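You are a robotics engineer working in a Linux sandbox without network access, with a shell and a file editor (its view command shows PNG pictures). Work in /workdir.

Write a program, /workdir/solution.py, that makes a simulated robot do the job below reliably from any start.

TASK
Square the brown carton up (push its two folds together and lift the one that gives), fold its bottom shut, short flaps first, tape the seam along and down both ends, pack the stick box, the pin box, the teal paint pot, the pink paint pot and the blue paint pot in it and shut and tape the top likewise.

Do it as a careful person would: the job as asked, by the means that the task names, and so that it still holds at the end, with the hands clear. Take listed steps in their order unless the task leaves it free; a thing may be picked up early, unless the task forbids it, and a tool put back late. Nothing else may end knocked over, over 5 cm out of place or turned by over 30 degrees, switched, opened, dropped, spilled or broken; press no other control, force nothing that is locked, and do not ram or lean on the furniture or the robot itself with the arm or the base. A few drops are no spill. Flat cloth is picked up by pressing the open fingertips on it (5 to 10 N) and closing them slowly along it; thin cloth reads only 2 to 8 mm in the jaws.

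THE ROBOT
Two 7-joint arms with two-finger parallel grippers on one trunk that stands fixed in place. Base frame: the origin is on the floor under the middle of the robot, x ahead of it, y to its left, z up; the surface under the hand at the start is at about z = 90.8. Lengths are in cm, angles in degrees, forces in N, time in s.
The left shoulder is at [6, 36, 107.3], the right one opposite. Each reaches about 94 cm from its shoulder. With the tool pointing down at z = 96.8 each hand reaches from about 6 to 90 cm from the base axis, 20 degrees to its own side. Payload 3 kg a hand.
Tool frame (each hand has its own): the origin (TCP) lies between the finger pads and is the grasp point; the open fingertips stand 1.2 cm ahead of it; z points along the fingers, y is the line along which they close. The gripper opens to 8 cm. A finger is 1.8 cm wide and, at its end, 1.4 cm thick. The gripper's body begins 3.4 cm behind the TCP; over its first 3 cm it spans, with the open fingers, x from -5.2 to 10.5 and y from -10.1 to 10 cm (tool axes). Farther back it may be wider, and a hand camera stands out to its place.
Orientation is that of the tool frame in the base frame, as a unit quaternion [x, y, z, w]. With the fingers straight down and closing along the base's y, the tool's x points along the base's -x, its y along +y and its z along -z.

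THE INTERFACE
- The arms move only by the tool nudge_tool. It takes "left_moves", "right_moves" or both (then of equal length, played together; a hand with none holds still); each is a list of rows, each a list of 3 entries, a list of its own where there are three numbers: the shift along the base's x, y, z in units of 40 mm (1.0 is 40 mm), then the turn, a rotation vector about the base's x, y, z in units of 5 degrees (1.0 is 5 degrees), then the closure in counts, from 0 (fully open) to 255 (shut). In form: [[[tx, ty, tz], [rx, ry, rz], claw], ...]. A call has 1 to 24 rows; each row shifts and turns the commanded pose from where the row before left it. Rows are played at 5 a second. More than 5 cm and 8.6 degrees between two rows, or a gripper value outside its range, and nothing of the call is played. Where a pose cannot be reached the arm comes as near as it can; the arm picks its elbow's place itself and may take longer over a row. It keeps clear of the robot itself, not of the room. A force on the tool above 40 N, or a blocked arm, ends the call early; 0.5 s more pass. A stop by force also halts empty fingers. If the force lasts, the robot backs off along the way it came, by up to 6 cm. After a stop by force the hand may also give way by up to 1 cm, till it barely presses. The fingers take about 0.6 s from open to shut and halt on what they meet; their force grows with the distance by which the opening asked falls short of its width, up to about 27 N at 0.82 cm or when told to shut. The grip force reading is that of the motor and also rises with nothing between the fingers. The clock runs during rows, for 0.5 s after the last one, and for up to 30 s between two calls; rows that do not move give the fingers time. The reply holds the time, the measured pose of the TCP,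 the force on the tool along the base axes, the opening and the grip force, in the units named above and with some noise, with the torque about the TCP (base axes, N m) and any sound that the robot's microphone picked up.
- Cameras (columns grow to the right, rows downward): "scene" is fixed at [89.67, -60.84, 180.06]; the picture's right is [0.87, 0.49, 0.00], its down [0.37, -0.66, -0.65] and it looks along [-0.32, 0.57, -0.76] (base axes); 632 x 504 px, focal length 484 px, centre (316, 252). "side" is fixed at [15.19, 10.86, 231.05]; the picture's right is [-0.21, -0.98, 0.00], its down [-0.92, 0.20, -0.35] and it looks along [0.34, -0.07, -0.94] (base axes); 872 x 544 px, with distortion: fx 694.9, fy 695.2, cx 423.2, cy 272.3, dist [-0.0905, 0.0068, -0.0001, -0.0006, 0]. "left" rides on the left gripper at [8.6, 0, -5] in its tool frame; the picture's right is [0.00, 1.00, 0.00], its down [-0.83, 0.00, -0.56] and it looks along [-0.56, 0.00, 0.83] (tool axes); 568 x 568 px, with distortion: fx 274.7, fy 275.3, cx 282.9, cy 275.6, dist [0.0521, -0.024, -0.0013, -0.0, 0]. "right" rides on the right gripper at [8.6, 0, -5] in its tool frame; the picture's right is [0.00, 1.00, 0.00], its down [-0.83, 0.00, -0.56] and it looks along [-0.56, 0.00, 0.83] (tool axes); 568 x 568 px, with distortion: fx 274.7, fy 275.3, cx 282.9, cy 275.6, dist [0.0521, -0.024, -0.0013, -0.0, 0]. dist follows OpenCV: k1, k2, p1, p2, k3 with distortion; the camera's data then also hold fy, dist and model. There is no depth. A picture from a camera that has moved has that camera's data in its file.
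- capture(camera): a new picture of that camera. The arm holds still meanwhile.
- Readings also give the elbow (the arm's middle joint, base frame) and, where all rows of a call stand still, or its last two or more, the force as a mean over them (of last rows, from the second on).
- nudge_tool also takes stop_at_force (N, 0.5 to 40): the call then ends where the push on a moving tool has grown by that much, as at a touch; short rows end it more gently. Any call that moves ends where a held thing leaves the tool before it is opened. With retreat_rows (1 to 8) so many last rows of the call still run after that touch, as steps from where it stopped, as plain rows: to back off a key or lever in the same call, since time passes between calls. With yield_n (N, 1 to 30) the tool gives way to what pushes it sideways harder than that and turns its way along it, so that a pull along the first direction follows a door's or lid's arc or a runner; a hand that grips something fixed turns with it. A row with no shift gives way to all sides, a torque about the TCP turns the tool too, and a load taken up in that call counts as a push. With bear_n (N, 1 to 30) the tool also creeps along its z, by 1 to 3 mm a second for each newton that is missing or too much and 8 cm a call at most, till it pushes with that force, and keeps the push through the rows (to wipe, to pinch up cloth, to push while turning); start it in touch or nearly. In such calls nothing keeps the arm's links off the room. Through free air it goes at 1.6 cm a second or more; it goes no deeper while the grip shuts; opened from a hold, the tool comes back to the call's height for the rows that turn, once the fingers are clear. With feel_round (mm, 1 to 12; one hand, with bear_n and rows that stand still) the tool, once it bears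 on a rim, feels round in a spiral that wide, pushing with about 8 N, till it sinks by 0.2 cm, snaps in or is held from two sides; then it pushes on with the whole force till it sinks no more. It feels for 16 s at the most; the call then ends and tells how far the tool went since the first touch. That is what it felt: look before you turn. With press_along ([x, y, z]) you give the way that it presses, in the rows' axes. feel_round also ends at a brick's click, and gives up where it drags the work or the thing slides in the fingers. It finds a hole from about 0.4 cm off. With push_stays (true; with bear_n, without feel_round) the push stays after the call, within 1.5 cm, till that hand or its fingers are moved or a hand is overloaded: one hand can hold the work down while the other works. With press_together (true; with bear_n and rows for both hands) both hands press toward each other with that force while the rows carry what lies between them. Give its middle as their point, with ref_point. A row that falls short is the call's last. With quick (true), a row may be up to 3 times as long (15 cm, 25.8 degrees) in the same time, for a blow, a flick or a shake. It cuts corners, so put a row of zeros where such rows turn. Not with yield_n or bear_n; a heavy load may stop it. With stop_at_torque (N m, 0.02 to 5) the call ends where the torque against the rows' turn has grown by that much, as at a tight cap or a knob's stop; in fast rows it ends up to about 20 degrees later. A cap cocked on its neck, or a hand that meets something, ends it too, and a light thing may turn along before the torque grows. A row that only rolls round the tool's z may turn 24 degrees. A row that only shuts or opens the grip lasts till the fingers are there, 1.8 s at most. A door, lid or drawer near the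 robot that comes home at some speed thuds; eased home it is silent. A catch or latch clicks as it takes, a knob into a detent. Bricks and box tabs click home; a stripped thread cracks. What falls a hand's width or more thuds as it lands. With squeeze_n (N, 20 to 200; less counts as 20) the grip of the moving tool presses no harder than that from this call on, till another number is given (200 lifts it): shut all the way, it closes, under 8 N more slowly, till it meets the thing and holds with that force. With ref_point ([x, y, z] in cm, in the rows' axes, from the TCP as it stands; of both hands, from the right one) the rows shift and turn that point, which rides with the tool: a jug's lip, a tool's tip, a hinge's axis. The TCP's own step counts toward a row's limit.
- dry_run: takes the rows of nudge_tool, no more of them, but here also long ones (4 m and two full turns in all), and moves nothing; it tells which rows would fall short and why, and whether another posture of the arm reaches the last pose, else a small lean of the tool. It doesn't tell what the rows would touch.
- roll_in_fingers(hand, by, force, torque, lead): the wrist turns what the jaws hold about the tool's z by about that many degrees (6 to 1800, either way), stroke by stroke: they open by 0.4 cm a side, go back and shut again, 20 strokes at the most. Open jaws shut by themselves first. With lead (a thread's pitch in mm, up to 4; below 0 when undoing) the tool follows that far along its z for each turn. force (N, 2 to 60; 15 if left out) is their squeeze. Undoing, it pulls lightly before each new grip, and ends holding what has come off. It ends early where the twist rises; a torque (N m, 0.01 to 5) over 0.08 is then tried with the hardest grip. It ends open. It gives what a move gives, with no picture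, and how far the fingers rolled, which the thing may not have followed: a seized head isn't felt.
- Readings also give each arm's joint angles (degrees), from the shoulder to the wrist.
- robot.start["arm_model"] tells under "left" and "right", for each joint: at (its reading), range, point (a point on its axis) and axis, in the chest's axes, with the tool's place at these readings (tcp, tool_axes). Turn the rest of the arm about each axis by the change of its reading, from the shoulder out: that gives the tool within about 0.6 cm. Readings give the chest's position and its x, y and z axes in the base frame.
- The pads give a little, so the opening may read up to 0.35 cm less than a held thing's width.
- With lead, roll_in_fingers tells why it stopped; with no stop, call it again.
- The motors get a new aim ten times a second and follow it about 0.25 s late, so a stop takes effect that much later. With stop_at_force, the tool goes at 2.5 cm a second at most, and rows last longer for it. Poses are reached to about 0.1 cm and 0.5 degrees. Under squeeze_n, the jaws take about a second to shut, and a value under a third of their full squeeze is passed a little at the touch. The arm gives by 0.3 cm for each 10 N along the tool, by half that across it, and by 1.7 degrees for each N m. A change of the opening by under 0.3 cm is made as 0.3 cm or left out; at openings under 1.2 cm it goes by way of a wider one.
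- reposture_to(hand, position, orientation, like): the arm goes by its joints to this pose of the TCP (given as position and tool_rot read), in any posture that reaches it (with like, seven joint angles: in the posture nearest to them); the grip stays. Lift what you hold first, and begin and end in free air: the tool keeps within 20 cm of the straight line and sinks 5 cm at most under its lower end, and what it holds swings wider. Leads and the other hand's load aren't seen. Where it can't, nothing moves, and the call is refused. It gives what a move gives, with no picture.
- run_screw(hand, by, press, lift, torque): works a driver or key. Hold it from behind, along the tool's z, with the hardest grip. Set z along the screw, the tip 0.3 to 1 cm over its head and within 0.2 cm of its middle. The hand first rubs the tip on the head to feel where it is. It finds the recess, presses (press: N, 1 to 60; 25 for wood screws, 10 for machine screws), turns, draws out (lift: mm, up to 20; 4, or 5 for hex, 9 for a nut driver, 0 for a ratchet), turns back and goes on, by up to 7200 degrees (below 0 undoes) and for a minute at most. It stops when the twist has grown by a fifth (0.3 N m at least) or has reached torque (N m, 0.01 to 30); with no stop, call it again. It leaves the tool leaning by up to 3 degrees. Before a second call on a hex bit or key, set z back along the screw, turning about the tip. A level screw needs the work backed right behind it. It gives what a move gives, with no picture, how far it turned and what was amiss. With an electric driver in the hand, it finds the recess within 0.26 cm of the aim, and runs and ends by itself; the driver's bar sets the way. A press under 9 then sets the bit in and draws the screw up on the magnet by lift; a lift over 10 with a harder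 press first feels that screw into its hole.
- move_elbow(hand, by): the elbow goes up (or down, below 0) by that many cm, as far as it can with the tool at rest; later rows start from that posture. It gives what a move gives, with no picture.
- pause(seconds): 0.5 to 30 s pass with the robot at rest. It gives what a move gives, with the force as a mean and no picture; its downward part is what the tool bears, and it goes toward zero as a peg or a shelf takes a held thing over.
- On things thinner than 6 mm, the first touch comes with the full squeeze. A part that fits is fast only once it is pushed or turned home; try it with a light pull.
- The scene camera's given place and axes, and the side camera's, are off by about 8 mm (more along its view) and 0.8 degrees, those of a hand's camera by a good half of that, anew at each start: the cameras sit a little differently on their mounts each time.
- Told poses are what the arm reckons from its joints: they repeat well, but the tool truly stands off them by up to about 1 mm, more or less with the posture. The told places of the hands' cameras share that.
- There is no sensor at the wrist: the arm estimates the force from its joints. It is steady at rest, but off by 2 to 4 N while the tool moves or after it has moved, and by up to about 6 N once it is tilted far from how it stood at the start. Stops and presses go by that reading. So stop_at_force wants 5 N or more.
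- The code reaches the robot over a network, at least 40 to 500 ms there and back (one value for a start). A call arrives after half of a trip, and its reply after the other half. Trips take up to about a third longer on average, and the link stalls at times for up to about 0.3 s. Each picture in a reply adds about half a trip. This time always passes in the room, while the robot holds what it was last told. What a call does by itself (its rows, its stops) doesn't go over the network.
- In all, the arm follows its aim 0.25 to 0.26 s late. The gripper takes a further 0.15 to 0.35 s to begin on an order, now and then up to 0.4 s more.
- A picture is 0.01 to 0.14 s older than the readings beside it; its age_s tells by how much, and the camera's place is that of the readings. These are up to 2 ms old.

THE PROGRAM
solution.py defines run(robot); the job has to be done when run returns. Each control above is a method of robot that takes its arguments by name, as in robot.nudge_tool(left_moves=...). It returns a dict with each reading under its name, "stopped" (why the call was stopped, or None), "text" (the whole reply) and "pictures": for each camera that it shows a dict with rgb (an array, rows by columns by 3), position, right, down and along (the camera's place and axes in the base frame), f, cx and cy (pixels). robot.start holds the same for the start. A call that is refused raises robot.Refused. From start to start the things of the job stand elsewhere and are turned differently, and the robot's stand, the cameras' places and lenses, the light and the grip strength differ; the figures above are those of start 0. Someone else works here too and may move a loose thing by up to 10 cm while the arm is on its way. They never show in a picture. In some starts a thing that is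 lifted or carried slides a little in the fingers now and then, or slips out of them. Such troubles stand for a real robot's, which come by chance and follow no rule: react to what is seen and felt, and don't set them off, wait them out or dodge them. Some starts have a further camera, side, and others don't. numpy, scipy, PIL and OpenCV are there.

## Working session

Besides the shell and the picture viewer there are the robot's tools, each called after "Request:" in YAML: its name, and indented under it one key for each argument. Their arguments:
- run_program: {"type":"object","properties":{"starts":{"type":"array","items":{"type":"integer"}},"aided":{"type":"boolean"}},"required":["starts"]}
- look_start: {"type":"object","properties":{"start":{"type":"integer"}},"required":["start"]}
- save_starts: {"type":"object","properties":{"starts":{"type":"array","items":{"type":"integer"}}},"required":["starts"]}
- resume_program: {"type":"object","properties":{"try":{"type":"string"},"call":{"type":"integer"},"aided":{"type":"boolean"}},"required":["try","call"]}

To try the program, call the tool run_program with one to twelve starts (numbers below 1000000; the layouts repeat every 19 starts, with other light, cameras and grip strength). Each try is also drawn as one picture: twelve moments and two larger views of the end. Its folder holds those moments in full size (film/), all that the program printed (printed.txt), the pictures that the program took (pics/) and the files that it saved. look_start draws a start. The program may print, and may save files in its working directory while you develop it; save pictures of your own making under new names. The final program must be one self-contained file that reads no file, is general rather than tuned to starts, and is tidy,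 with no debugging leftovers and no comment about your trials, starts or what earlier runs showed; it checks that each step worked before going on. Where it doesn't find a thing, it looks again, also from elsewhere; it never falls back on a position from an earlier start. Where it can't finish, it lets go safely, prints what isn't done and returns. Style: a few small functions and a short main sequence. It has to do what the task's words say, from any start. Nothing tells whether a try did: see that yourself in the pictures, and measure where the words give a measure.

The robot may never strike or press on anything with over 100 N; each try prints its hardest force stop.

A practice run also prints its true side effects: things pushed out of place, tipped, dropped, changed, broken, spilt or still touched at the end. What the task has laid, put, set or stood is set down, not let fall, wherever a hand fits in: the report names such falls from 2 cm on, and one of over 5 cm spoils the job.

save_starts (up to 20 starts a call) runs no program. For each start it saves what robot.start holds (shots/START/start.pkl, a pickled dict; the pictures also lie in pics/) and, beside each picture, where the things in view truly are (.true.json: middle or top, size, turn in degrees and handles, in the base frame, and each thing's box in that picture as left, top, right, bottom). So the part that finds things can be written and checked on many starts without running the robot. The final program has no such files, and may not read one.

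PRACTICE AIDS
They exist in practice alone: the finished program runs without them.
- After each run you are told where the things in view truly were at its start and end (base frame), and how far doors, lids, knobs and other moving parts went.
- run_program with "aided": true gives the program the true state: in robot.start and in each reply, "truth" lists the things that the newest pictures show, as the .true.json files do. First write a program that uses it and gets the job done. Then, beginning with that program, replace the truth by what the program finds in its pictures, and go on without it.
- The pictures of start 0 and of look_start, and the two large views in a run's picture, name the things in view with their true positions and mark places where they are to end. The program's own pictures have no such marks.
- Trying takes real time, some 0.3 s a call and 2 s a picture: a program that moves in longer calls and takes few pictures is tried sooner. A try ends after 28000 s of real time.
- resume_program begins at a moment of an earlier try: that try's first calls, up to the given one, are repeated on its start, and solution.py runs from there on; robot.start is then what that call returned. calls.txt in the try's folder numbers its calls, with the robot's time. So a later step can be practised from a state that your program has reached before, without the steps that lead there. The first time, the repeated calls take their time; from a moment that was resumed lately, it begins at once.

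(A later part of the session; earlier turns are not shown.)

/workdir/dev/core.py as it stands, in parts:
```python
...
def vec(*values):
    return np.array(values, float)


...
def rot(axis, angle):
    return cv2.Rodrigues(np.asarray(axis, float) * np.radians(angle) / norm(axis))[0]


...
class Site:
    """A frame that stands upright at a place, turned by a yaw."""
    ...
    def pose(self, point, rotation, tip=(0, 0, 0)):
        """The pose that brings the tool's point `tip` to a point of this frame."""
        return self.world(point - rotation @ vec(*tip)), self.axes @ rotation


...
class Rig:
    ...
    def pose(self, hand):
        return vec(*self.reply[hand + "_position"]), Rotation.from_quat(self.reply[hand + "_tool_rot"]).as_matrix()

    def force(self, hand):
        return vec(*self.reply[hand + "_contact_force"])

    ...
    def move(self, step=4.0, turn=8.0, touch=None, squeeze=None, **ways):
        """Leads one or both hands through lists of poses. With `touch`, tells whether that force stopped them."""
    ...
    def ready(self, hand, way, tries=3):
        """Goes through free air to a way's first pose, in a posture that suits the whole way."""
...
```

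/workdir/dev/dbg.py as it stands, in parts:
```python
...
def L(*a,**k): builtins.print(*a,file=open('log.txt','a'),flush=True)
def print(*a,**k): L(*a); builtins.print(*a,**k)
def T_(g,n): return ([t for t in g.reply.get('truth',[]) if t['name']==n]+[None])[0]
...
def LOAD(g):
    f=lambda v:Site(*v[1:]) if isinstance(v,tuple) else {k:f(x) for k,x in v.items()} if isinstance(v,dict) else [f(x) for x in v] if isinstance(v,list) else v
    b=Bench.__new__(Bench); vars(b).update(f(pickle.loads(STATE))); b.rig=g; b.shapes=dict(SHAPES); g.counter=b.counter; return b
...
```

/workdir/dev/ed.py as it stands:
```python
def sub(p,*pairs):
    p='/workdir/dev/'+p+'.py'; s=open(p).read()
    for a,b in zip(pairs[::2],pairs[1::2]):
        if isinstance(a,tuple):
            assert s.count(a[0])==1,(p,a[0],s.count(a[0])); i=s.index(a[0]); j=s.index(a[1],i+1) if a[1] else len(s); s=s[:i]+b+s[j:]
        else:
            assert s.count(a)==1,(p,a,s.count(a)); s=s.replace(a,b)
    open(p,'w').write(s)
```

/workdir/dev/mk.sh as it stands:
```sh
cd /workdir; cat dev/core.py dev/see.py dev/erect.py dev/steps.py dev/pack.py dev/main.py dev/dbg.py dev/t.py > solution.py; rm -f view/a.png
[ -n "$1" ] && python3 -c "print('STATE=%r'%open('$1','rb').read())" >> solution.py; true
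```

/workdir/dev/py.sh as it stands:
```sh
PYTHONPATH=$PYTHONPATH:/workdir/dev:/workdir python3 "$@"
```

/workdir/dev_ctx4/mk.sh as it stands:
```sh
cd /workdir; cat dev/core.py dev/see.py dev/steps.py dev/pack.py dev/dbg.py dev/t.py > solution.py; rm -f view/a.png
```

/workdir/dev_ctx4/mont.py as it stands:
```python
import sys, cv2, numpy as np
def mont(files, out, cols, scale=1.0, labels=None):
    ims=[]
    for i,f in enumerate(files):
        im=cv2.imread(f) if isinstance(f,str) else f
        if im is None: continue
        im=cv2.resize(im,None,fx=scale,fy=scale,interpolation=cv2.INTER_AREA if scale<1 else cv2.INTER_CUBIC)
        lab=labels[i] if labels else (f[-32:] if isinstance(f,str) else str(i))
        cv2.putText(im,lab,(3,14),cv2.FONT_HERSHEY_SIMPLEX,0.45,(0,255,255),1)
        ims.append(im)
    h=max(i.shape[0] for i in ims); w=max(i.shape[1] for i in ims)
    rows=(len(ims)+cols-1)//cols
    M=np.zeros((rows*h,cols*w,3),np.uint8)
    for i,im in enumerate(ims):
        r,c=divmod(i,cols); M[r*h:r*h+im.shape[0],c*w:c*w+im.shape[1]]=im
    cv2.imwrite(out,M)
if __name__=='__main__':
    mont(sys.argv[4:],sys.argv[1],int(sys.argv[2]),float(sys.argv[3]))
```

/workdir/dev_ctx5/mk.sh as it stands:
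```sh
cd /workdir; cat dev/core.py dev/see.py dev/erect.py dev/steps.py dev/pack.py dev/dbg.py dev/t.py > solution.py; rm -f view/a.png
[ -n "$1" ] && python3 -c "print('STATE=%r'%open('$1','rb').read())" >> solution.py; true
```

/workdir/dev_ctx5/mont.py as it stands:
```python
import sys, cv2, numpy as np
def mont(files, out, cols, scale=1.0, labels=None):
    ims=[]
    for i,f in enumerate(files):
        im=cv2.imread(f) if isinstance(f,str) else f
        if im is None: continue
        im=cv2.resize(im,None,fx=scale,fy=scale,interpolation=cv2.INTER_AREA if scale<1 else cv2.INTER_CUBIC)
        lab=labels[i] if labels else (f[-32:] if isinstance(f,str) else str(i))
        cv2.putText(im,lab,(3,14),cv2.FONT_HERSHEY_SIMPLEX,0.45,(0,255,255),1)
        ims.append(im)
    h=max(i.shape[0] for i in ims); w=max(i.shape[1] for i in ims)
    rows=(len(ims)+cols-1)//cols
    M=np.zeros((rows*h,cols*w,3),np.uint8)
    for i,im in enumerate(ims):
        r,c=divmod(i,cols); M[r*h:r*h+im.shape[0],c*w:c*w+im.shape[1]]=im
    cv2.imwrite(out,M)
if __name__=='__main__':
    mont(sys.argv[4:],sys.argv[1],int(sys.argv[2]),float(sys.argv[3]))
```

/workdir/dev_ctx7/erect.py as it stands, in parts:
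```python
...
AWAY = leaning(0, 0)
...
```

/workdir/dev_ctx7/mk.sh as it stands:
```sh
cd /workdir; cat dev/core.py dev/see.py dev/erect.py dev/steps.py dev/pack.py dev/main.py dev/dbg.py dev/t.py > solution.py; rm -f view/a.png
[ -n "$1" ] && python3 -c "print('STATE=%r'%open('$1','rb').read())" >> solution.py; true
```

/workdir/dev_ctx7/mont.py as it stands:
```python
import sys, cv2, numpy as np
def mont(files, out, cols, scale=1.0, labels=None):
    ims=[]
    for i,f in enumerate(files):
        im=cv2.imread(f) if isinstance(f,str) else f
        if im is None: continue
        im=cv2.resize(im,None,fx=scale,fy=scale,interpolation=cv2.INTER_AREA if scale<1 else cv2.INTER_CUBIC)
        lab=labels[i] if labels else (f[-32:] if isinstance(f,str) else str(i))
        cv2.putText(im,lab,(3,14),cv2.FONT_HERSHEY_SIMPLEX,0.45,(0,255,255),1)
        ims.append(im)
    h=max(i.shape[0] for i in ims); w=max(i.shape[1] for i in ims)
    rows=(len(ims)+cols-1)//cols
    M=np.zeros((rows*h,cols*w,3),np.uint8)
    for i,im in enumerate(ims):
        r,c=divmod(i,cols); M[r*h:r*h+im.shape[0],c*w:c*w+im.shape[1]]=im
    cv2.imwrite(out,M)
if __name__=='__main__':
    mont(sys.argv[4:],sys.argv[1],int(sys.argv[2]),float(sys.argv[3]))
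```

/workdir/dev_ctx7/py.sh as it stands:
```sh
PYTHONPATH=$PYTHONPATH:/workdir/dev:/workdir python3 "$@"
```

```bash
cd /workdir; cat > /tmp/e.py <<'E'
from ed import sub
sub('sum',"if not l.startswith((' l',' r'))","if not l.startswith((' l',' r','      '))","if re.match(r'  park|Looking|FAILED|caught',l): print('    ',l[:170])","if re.match(r'FAILED|caught',l): print('    ',l[:170])","'err',err,","'err',{k:v for k,v in err.items() if v>.45},",",[l[5:] for l in T if l.startswith('tape [')][::2])",",'tape',min([float(l[6:].split()[0]) for l in T if l.startswith('tape [')] or [0]),'parks',sum(l.startswith('  park') for l in T))")
E
sh dev/py.sh /tmp/e.py; tail -9 runs/071_start108/log.txt | cut -c1-150; d=runs/071_start108/pics; python3 dev/mont.py view/a.png 3 0.7 $(ls $d/*.png | tail -5)
```

```text
down 953.8  (64.9, -12.4, 95.9, 169.0, 90) [0.4, 0.2, 16.8] [1.4, -0.7, 0.9] 7.88 1.22  l[-0.04, -0.16, 1.05]
  see standing [66.4 -3.8 79.3 91.5 81.4 86.4] 0.75 true [66.6 -3.9] 259.0 88.3
== fold_shut1 960.0
  see tape gun [ 73.1 -38.4  13.9] 0.69 err [-0.05  0.21]
Looking again: stopped in row 16 (right hand): the held thing left the tool; the commanded pose is now the measured one.
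FAILED 1003.2 can't see the tape gun [('tape_seam', 1047), ('use_gun', 1027), ('keep_at', 647), ('find_all', 624), ('find_all', 624)]
 1003.2 btf=85 ftf=84 (64.9, -12.4, 95.9, 169.0, 90) [0.5, 2.2, 7.6] [-0.2, 0.5, -0.3] 7.99 7.99 
 l p [65.14, -3.94, 103.11] aim [ 65.14  -3.94 103.11] T [-0.02, -0.04, -0.18] q [34, 21, 1, 102, -18, 34, 38]
 r p [66.02, -27.01, 123.81] aim [ 66.   -27.   123.75] T [-0.14, 0.19, 0.15] q [-3, 9, 13, 81, -2, 88, -195]
```

View /workdir/view/a.png

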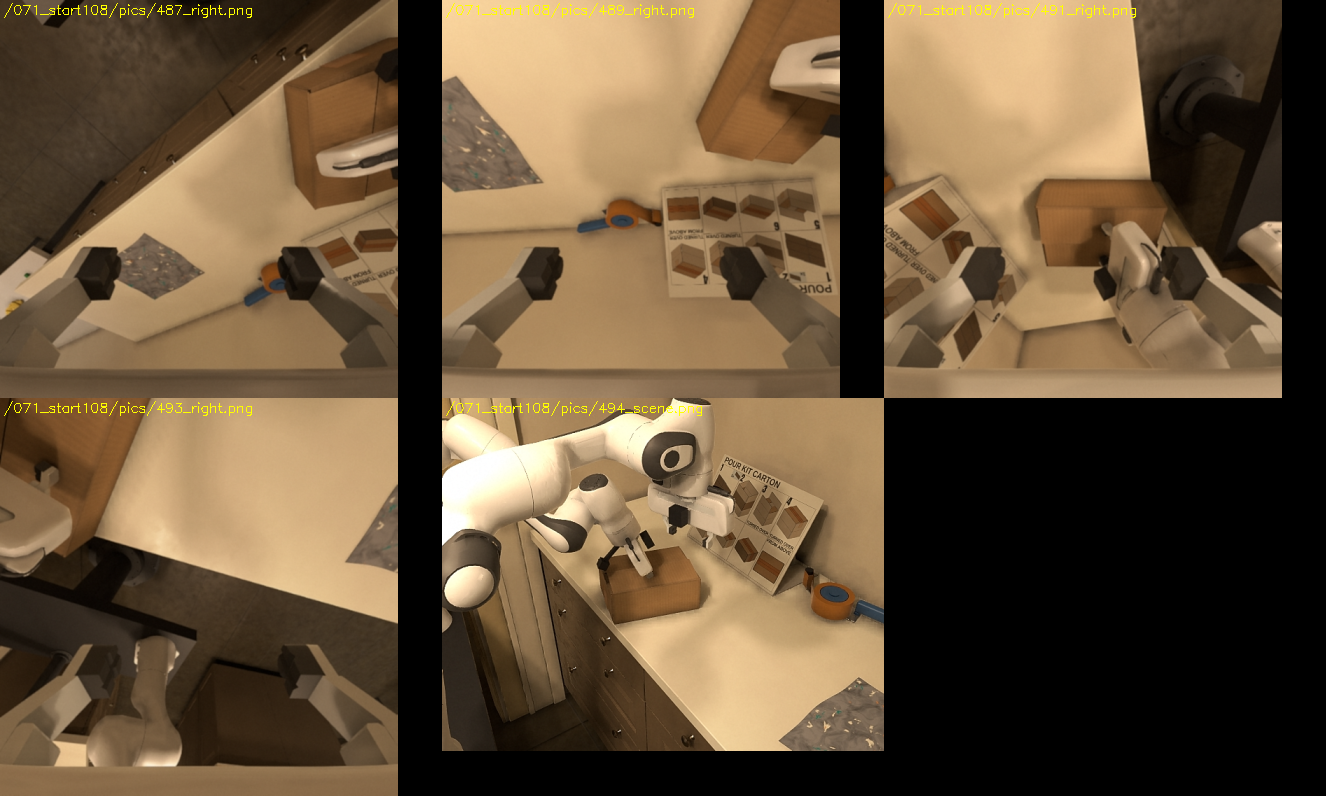

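```bash
cd /workdir; grep -n "stick" runs/071_start113/log.txt | cut -c1-120 | sed -n 3,22p; tail -24 runs/071_start108/calls.txt | head -12; grep -n "stick" runs/071_start115/log.txt | cut -c1-120 | sed -n 3,14p; grep -h -A2 "park stick.* 0\.\?\] (" runs/06[67]*/log.txt runs/071_start1{0,10,11,12}*/log.txt | cut -c1-100
```

```text
124:  park stick box left [99. 29.] grip [ 0 46  0] ('->', 82.0, 30.0)
125:  see stick box [98.4 29.5 73.5] 1.00 err [0.03 0.14]
126:  see stick box [98.4 29.3 73.4] 1.00 err [-0.02  0.14]
127:Looking again: the stick box has been moved.
129:  see stick box [98.7 29.2 73.2] 0.64 err [0.35 0.03]
131:  park stick box left [99. 29.] grip [ 0 46  0] ('->', 82.0, 30.0)
132:  see stick box [98.4 29.3 73.6] 1.00 err [0.03 0.15]
133:  see stick box [98.3 29.1 73.4] 1.00 err [-0.08  0.09]
134:Looking again: the stick box has been moved.
136:  see stick box [98.7 28.9 73.3] 0.64 err [ 0.32 -0.1 ]
138:  park stick box left [99. 29.] grip [ 0 46  0] ('->', 82.0, 28.0)
139:  see stick box [98.4 29.1 73.7] 1.00 err [-0.02  0.11]
140:  see stick box [98.3 28.5 73.2] 1.00 err [-0.1   0.08]
141:Looking again: the stick box has been moved.
143:  see stick box [98.7 28.3 73.2] 0.64 err [ 0.33 -0.09]
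145:  park stick box left [99. 28.] grip [ 0 46  0] ('->', 82.0, 28.0)
146:  see stick box [98.4 28.5 73.6] 1.00 err [-0.03  0.11]
147:  see stick box [98.3 28.  73.4] 1.00 err [-0.07  0.09]
148:Looking again: the stick box has been moved.
150:  see stick box [98.7 27.8 72.9] 0.64 err [ 0.28 -0.14]
418 956.3 s nudge_tool
419 960.0 s reposture_to
420 960.1 s capture
421 960.3 s capture
422 962.7 s reposture_to
423 965.5 s nudge_tool
424 965.7 s capture
425 970.4 s nudge_tool
426 972.4 s nudge_tool
427 977.8 s nudge_tool
428 982.0 s nudge_tool
429 984.1 s nudge_tool
69:  see stick box [89.9 30.2 -9.3] 0.71 err [  0.45 -18.67]
109:  see stick box [ 89.9  48.6 -31.8] 0.99 err [ 0.45 -0.29]
130:  park stick box left [90. 49.] grip [ 0 30  0] ('->', 82.0, 44.0)
131:  see stick box [ 89.4  48.9 -32.6] 0.91 err [ 0.   -0.02]
132:  see stick box [ 82.6  44.2 -21.5] 1.00 err [ 0.26 -0.01]
133:Looking again: the stick box has been moved.
134:  see stick box [ 82.8  44.  -21.2] 0.98 err [ 0.46 -0.16]
137:  pack stick box left [83. 44.] grip [-21.   0.   7.]
138:  see stick box [ 82.6  44.1 -21.6] 0.98 err [ 0.3  -0.13]
139:took stick box 865.3 btf=-7 ftf=-7 rw=88 (54.0, 4.0, 96.4, 90.0, 90) [-0.7, -1.2, 1.4] [1.2, 1.1, 1.0] 4.35 7.99 
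141:       stick box [0.5 0.1 1.7] 0.0 0
  park stick box left [95. 32.] grip [ 0 30  0] ('->', 82.0, 32.0)
  see stick box [ 94.6  32.3 -87.8] 1.00 err [-0.11 -0.04]
  see stick box [ 82.6  32.1 -83.1] 1.00 err [0.   0.11]
--
  park stick box left [89. 21.] grip [ 0 30  0] ('->', 82.0, 22.0)
  see stick box [89.1 21.4 96.5] 1.00 err [-0.01  0.12]
  see stick box [82.2 22.  96.4] 1.00 err [0.1  0.12]
--
  park stick box left [93. 27.] grip [ 0 30  0] ('->', 82.0, 26.0)
  see stick box [93.2 26.7  1.5] 1.00 err [-0.01  0.11]
  see stick box [82.3 26.1  0.3] 1.00 err [0.03 0.16]
--
  park stick box left [93. 38.] grip [ 0 30  0] ('->', 82.0, 38.0)
  see stick box [ 93.   38.5 -19.6] 1.00 err [-0.02  0.06]
  see stick box [ 82.4  38.1 -19.6] 1.00 err [0.09 0.09]
--
  park stick box left [89. 42.] grip [ 0 15  0] ('->', 82.0, 42.0)
  see stick box [ 88.9  42.2 127.3] 1.00 err [-0.07  0.17]
  see stick box [ 82.2  42.1 128.5] 1.00 err [0.03 0.18]
--
  park stick box left [94. 33.] grip [ 0 30  0] ('->', 82.0, 32.0)
  see stick box [93.7 32.6 37.1] 1.00 err [-0.08  0.1 ]
  see stick box [82.1 32.1 35.3] 1.00 err [0.1  0.17]
--
  park stick box left [86. 30.] grip [180 -15   0] ('->', 82.0, 30.0)
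  see stick box [86.  29.5 85.2] 1.00 err [ 0.13 -0.12]
  see stick box [82.2 29.9 83.7] 1.00 err [ 0.14 -0.14]
```

```bash
cd /workdir; sed -n 119,124p runs/071_start113/log.txt | cut -c1-140; awk '$2>815 && $2<875' runs/071_start113/calls.txt | tr '\n' ';' | sed 's/ s / /g; s/nudge_tool/n/g'; cat runs/040*/solution.py | sed -n '/^def main/,$p' | head -30; cat runs/040*/printed.txt | cut -c1-200 | head -20
```

```text
       pin box [-3.5  2.2  2.4] -1.0 6
behind 758.8 ftf=-7 (53.9, -4.1, 96.7, 90.0, 90) [-1.0, -0.8, -0.8] [-1.1, 0.3, 0.5] 0.0 8.01 
pushed 767.4 ftf=-7 (53.9, -4.1, 96.7, 90.0, 90) [0.0, -0.7, -0.1] [-0.8, 0.6, 0.7] 8.01 8.01 
       pin box [-3.6  8.9  2.5] 0.0 0
  see standing [62.5 -3.8 -0.5 91.8  0.8 -6.5] 0.84 true [62.6 -4.1] 180.0 88.4
  park stick box left [99. 29.] grip [ 0 46  0] ('->', 82.0, 30.0)
350 817.9 reposture_to;351 821.1 n;352 821.4 capture;353 821.7 capture;354 824.0 n;355 824.2 capture;356 824.5 capture;357 826.7 n;358 828.6 reposture_to;359 829.5 n;360 831.2 reposture_to;361 831.5 capture;362 831.8 capture;363 835.6 reposture_to;364 839.3 n;365 839.5 capture;366 842.0 n;367 845.0 n;368 850.5 n;369 852.4 n;370 854.9 n;371 857.5 n;372 857.7 capture;373 859.6 n;374 861.2 n;375 862.7 n;376 863.7 n;377 864.9 reposture_to;378 865.9 n;379 870.4 reposture_to;380 873.5 n;381 873.7 capture;382 874.1 capture;def main(g):
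    def drag(name,top,lean,by,turn,op,off=(0,0,0),h='left'):
        t=T_(g,name); s=Site(vec(*t['centre'][:2],top)+off,-10)
        at=lambda s,z:s.pose(vec(0,0,z),rot(Y,-lean)@AWAY,tip=(-.9,0,1.2))
        e=Site(s.at+by,s.yaw+turn)
        g.opening[h]=op
        g.ready(h,[at(s,14),at(s,0),at(e,0)])
        g.move(**{h:[at(s,1)]},step=2); f=g.force(h)
        g.move(**{h:[at(s,-.35)]},step=.3); print(name,t['centre'],t['yaw'],g.force(h)-f)
        g.move(**{h:[at(e,-.35)]},step=.7,turn=3); f=g.force(h)-f
        g.move(**{h:[at(e,12)]},step=2); t=T_(g,name); print('   ',t['centre'],t['yaw'],t['tilt'],f)
    drag('stick box',94.8,45,vec(-10,2,0),-30,0)
    drag('teal paint pot',96,45,vec(-2,8,0),0,0)
    drag('brown carton',92.75,20,vec(-3,0,0),0,8,off=(0,-8,0))
stick box [86.7, 21.0, 93.4] 1.0 [-0.9 -0.4  4.2]
FAILED the arm was stopped: stopped in row 6 (left hand): the arm was blocked (forearm on something outside); the commanded pose is now the measured one [('main', 413), ('drag', 411), ('move', 193)]
 12.5  (71.6, -4.2, 92.2, -90.0, 0) [-0.3, 0.5, 0.4] [0.6, 0.4, -2.2] 0.0 8.0 
 l p [83.95, 20.0, 96.29] aim [83.95 20.   96.29] T [0.07, 0.21, -0.26] q [3, 39, 10, 97, 2, -1, -191]
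 r p [56.23, -30.13, 115.87] aim [ 56.23 -30.21 115.86] T [-0.18, 0.02, -0.02] q [2, -10, 3, 116, 0, 73, 6]
```

```bash
cd /workdir; cat > dev/t.py <<'E'
def main(g):
    b=LOAD(g); name='stick box'; h='left'
    def drag(lean,depth,off,op=0,az=0):
        t=T_(g,name); s=Site(vec(*t['centre'][:2],b.top+2.8)+[off,0,0],az)
        at=lambda x,z:s.pose(vec(x,0,z),rot(Y,-lean)@AWAY,tip=(-.9,0,1.2))
        g.opening[h]=op
        try:
            g.ready(h,[at(-6,6),at(0,0),at(-3,0)])
            g.move(**{h:[at(0,1)]},step=2); f=g.force(h)
            g.move(**{h:[at(0,-depth)]},step=.3); f1=g.force(h)-f; e=g.pose(h)[0]-g.aim[h][0]
            g.move(**{h:[at(-1,-depth)]},step=.3); f2=g.force(h)-f
            g.move(**{h:[at(-1.5,3)]},step=2); u=T_(g,name); L(lean,depth,off,op,t['centre'],u['centre'],u['yaw'],f1.round(1),f2.round(1),e.round(2))
        except Failed as e: L(lean,off,str(e)[:60])
    for a in ((46,.4,-.8),(46,.15,-.8),(46,.9,-.8),(52,.4,-.8),(42,.4,-1.2),(39,.4,-1.6),(36,.4,-1.7),(33,.4,-1.7),(30,.4,-1.7)): drag(*a)
E
sh dev/mk.sh runs/071_start113/turn_upright1.pkl
```

```text
(no output)
```

Request:
resume_program:
  try: "071_start113"
  call: 362
  aided: true

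```text
start 113: the program ran to its end; ended at 905 s after 45 calls; force stops 0; side effects: none; picture: runs/072_start113/film.png
truly, at the start (base frame, cm): brown carton middle [72.1, 5.8, 91.7], turned -83.0 degrees; stick box middle [98.4, 29.4, 92.9], turned -106.0 degrees; brown carton inside top [67.6, 5.3, 100.3], turned -83.0 degrees; pin box middle [76.1, 26.7, 93.3], turned 62.0 degrees; teal paint pot middle [53.7, 20.2, 93.5], turned 157.0 degrees; pink paint pot middle [65.8, 26.4, 93.5], turned -111.0 degrees; blue paint pot middle [61.9, -43.9, 93.5], turned -134.0 degrees; brown carton right bottom flap middle [65.7, -15.6, 92.0], turned to -0.0 degrees (shut 90.0, open 0.0); brown carton back bottom flap middle [64.9, -12.2, 92.7], turned to 0.0 degrees (shut 90.0, open 0.0); brown carton right wall middle [74.6, -14.5, 92.0], turned to 2.0 degrees (shut 90.0, open 0.0); brown carton back wall middle [74.2, -11.0, 92.7], turned to 178.0 degrees (shut 90.0, open 0.0); brown carton right top flap middle [83.5, -13.4, 92.0], turned to -0.0 degrees (shut 90.0, open 0.0); brown carton back top flap middle [83.5, -9.9, 92.7], turned to 0.0 degrees (shut 90.0, open 0.0); brown carton left bottom flap middle [62.7, 8.2, 92.4], turned to 0.0 degrees (shut 90.0, open 0.0); blue tape gun middle [82.7, -39.1, 94.4], turned 15.0 degrees; brown carton front bottom flap middle [62.8, 4.7, 91.7], turned to 0.0 degrees (shut 90.0, open 0.0)
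truly, at the end (base frame, cm): brown carton middle [53.9, -4.1, 96.7], turned 90.0 degrees; stick box middle [95.2, 29.1, 92.9], turned -109.0 degrees; brown carton inside top [62.5, -4.2, 92.3], turned 90.0 degrees; pin box middle [59.0, 5.1, 94.0], turned 0.0 degrees; teal paint pot middle [59.2, -12.7, 94.2], turned 8.0 degrees; pink paint pot middle [66.1, 5.1, 94.2], turned 61.0 degrees; blue paint pot middle [65.7, -12.6, 94.2], turned 45.0 degrees; brown carton left top flap middle [62.5, -16.1, 105.7], turned to 0.0 degrees (shut 90.0, open 0.0); brown carton front top flap middle [53.3, -4.1, 106.1], turned to -6.8 degrees (shut 90.0, open 0.0); brown carton back top flap middle [71.7, -3.8, 106.1], turned to -6.7 degrees (shut 90.0, open 0.0); carton leaflet middle [100.7, -2.5, 104.8], turned -83.0 degrees; brown carton left wall middle [62.5, -16.1, 96.7], turned to 88.4 degrees (shut 90.0, open 0.0); wide side unit top drawer middle [73.7, 13.8, 75.5], slid to 0.0 (shut 0.0, open 40.0); brown carton right wall middle [62.6, 8.3, 96.7], turned to 88.4 degrees (shut 90.0, open 0.0); brown carton right top flap middle [62.6, 8.3, 105.7], turned to -0.2 degrees (shut 90.0, open 0.0); brown carton left bottom flap middle [62.4, -11.8, 92.1], turned to 89.8 degrees (shut 90.0, open 0.0)
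truly, parts that move: brown carton right bottom flap turns from 90 (shut) to 0 (open) degrees: -0 at the start, -0.5 to 127.8 on the way, 89.8 at the end; brown carton back bottom flap turns from 90 (shut) to 0 (open) degrees: 0 at the start, -0.3 to 90.3 on the way, 90.1 at the end; brown carton right wall turns from 90 (shut) to 0 (open) degrees: 2 at the start, 2 to 94.6 on the way, 88.4 at the end; brown carton back wall turns from 90 (shut) to 0 (open) degrees: 178 at the start, 85.4 to 178 on the way, 91.6 at the end; brown carton right top flap turns from 90 (shut) to 0 (open) degrees: -0 at the start, -0.2 to -0 on the way, -0.2 at the end; brown carton back top flap turns from 90 (shut) to 0 (open) degrees: 0 at the start, -6.7 to 2 on the way, -6.7 at the end; brown carton left bottom flap turns from 90 (shut) to 0 (open) degrees: 0 at the start, -1 to 129.6 on the way, 89.8 at the end; brown carton front bottom flap turns from 90 (shut) to 0 (open) degrees: 0 at the start, -0.3 to 90.3 on the way, 90.1 at the end
```

```bash
cd /workdir; cat runs/072*/log.txt | cut -c1-200
```

```text
46 0.4 -0.8 0 [98.4, 29.2, 92.9] [98.4, 29.2, 92.9] -106.0 [-0.2  1.6  5.7] [-0.7  2.5  4.6] [ 0.05 -0.03  0.39]
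46 0.15 -0.8 0 [98.4, 29.2, 92.9] [98.4, 29.2, 92.9] -106.0 [-0.9  1.6  2.7] [0.  0.8 6.4] [-0.01  0.    0.16]
46 0.9 -0.8 0 [98.4, 29.2, 92.9] [98.4, 29.2, 92.9] -106.0 [ 1.5  0.3 12. ] [ 1.4  0.1 10.9] [ 0.06 -0.03  0.87]
52 0.4 -0.8 0 [98.4, 29.2, 92.9] [98.4, 29.2, 92.9] -106.0 [0.1 0.6 4.8] [ 0.5 -0.3  7.3] [ 0.   -0.01  0.39]
42 0.4 -1.2 0 [98.4, 29.2, 92.9] [97.4, 29.3, 92.9] -107.0 [-0.9  0.7  6.1] [1.9 0.1 7.8] [-0.03 -0.02  0.37]
39 0.4 -1.6 0 [97.4, 29.3, 92.9] [96.9, 29.2, 92.9] -108.0 [0.6 0.6 3.7] [4.9 1.9 4.9] [-0.    0.01  0.38]
36 0.4 -1.7 0 [96.9, 29.2, 92.9] [96.6, 29.1, 92.9] -108.0 [ 1.5 -0.2  6.1] [2.3 2.1 8. ] [0.02 0.   0.38]
33 0.4 -1.7 0 [96.6, 29.1, 92.9] [95.7, 29.1, 92.9] -109.0 [-1.2 -0.4  6.3] [1.6 1.5 5. ] [0.01 0.01 0.36]
30 0.4 -1.7 0 [95.7, 29.1, 92.9] [95.2, 29.1, 92.9] -109.0 [-1.8 -0.2  5.2] [2.4 1.2 8.5] [ 0.   -0.01  0.41]
```

```bash
cd /workdir && wc -l dev/*.py
```

```text
    33 dev/cam.py
   272 dev/core.py
    15 dev/crop.py
    48 dev/dbg.py
     8 dev/ed.py
   121 dev/erect.py
    42 dev/fake.py
    10 dev/final.py
    13 dev/grid.py
    17 dev/gun.py
    18 dev/kin.py
     8 dev/lastc.py
    15 dev/lay.py
   151 dev/lib0.py
    54 dev/main.py
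    21 dev/mkdb.py
    18 dev/mont.py
     3 dev/off.py
   289 dev/pack.py
    28 dev/plan.py
    20 dev/plot.py
    16 dev/reg.py
   430 dev/see.py
    15 dev/sim.py
    13 dev/stands.py
   252 dev/steps.py
    20 dev/sum.py
    14 dev/t.py
     4 dev/t_all.py
    11 dev/t_chain.py
    11 dev/t_flip.py
    19 dev/t_long1.py
    28 dev/t_long2.py
    10 dev/t_pack.py
    13 dev/t_pinch.py
    28 dev/t_short.py
    26 dev/t_square.py
    25 dev/t_stand.py
    13 dev/vis.py
    12 dev/walls.py
  2164 total
```

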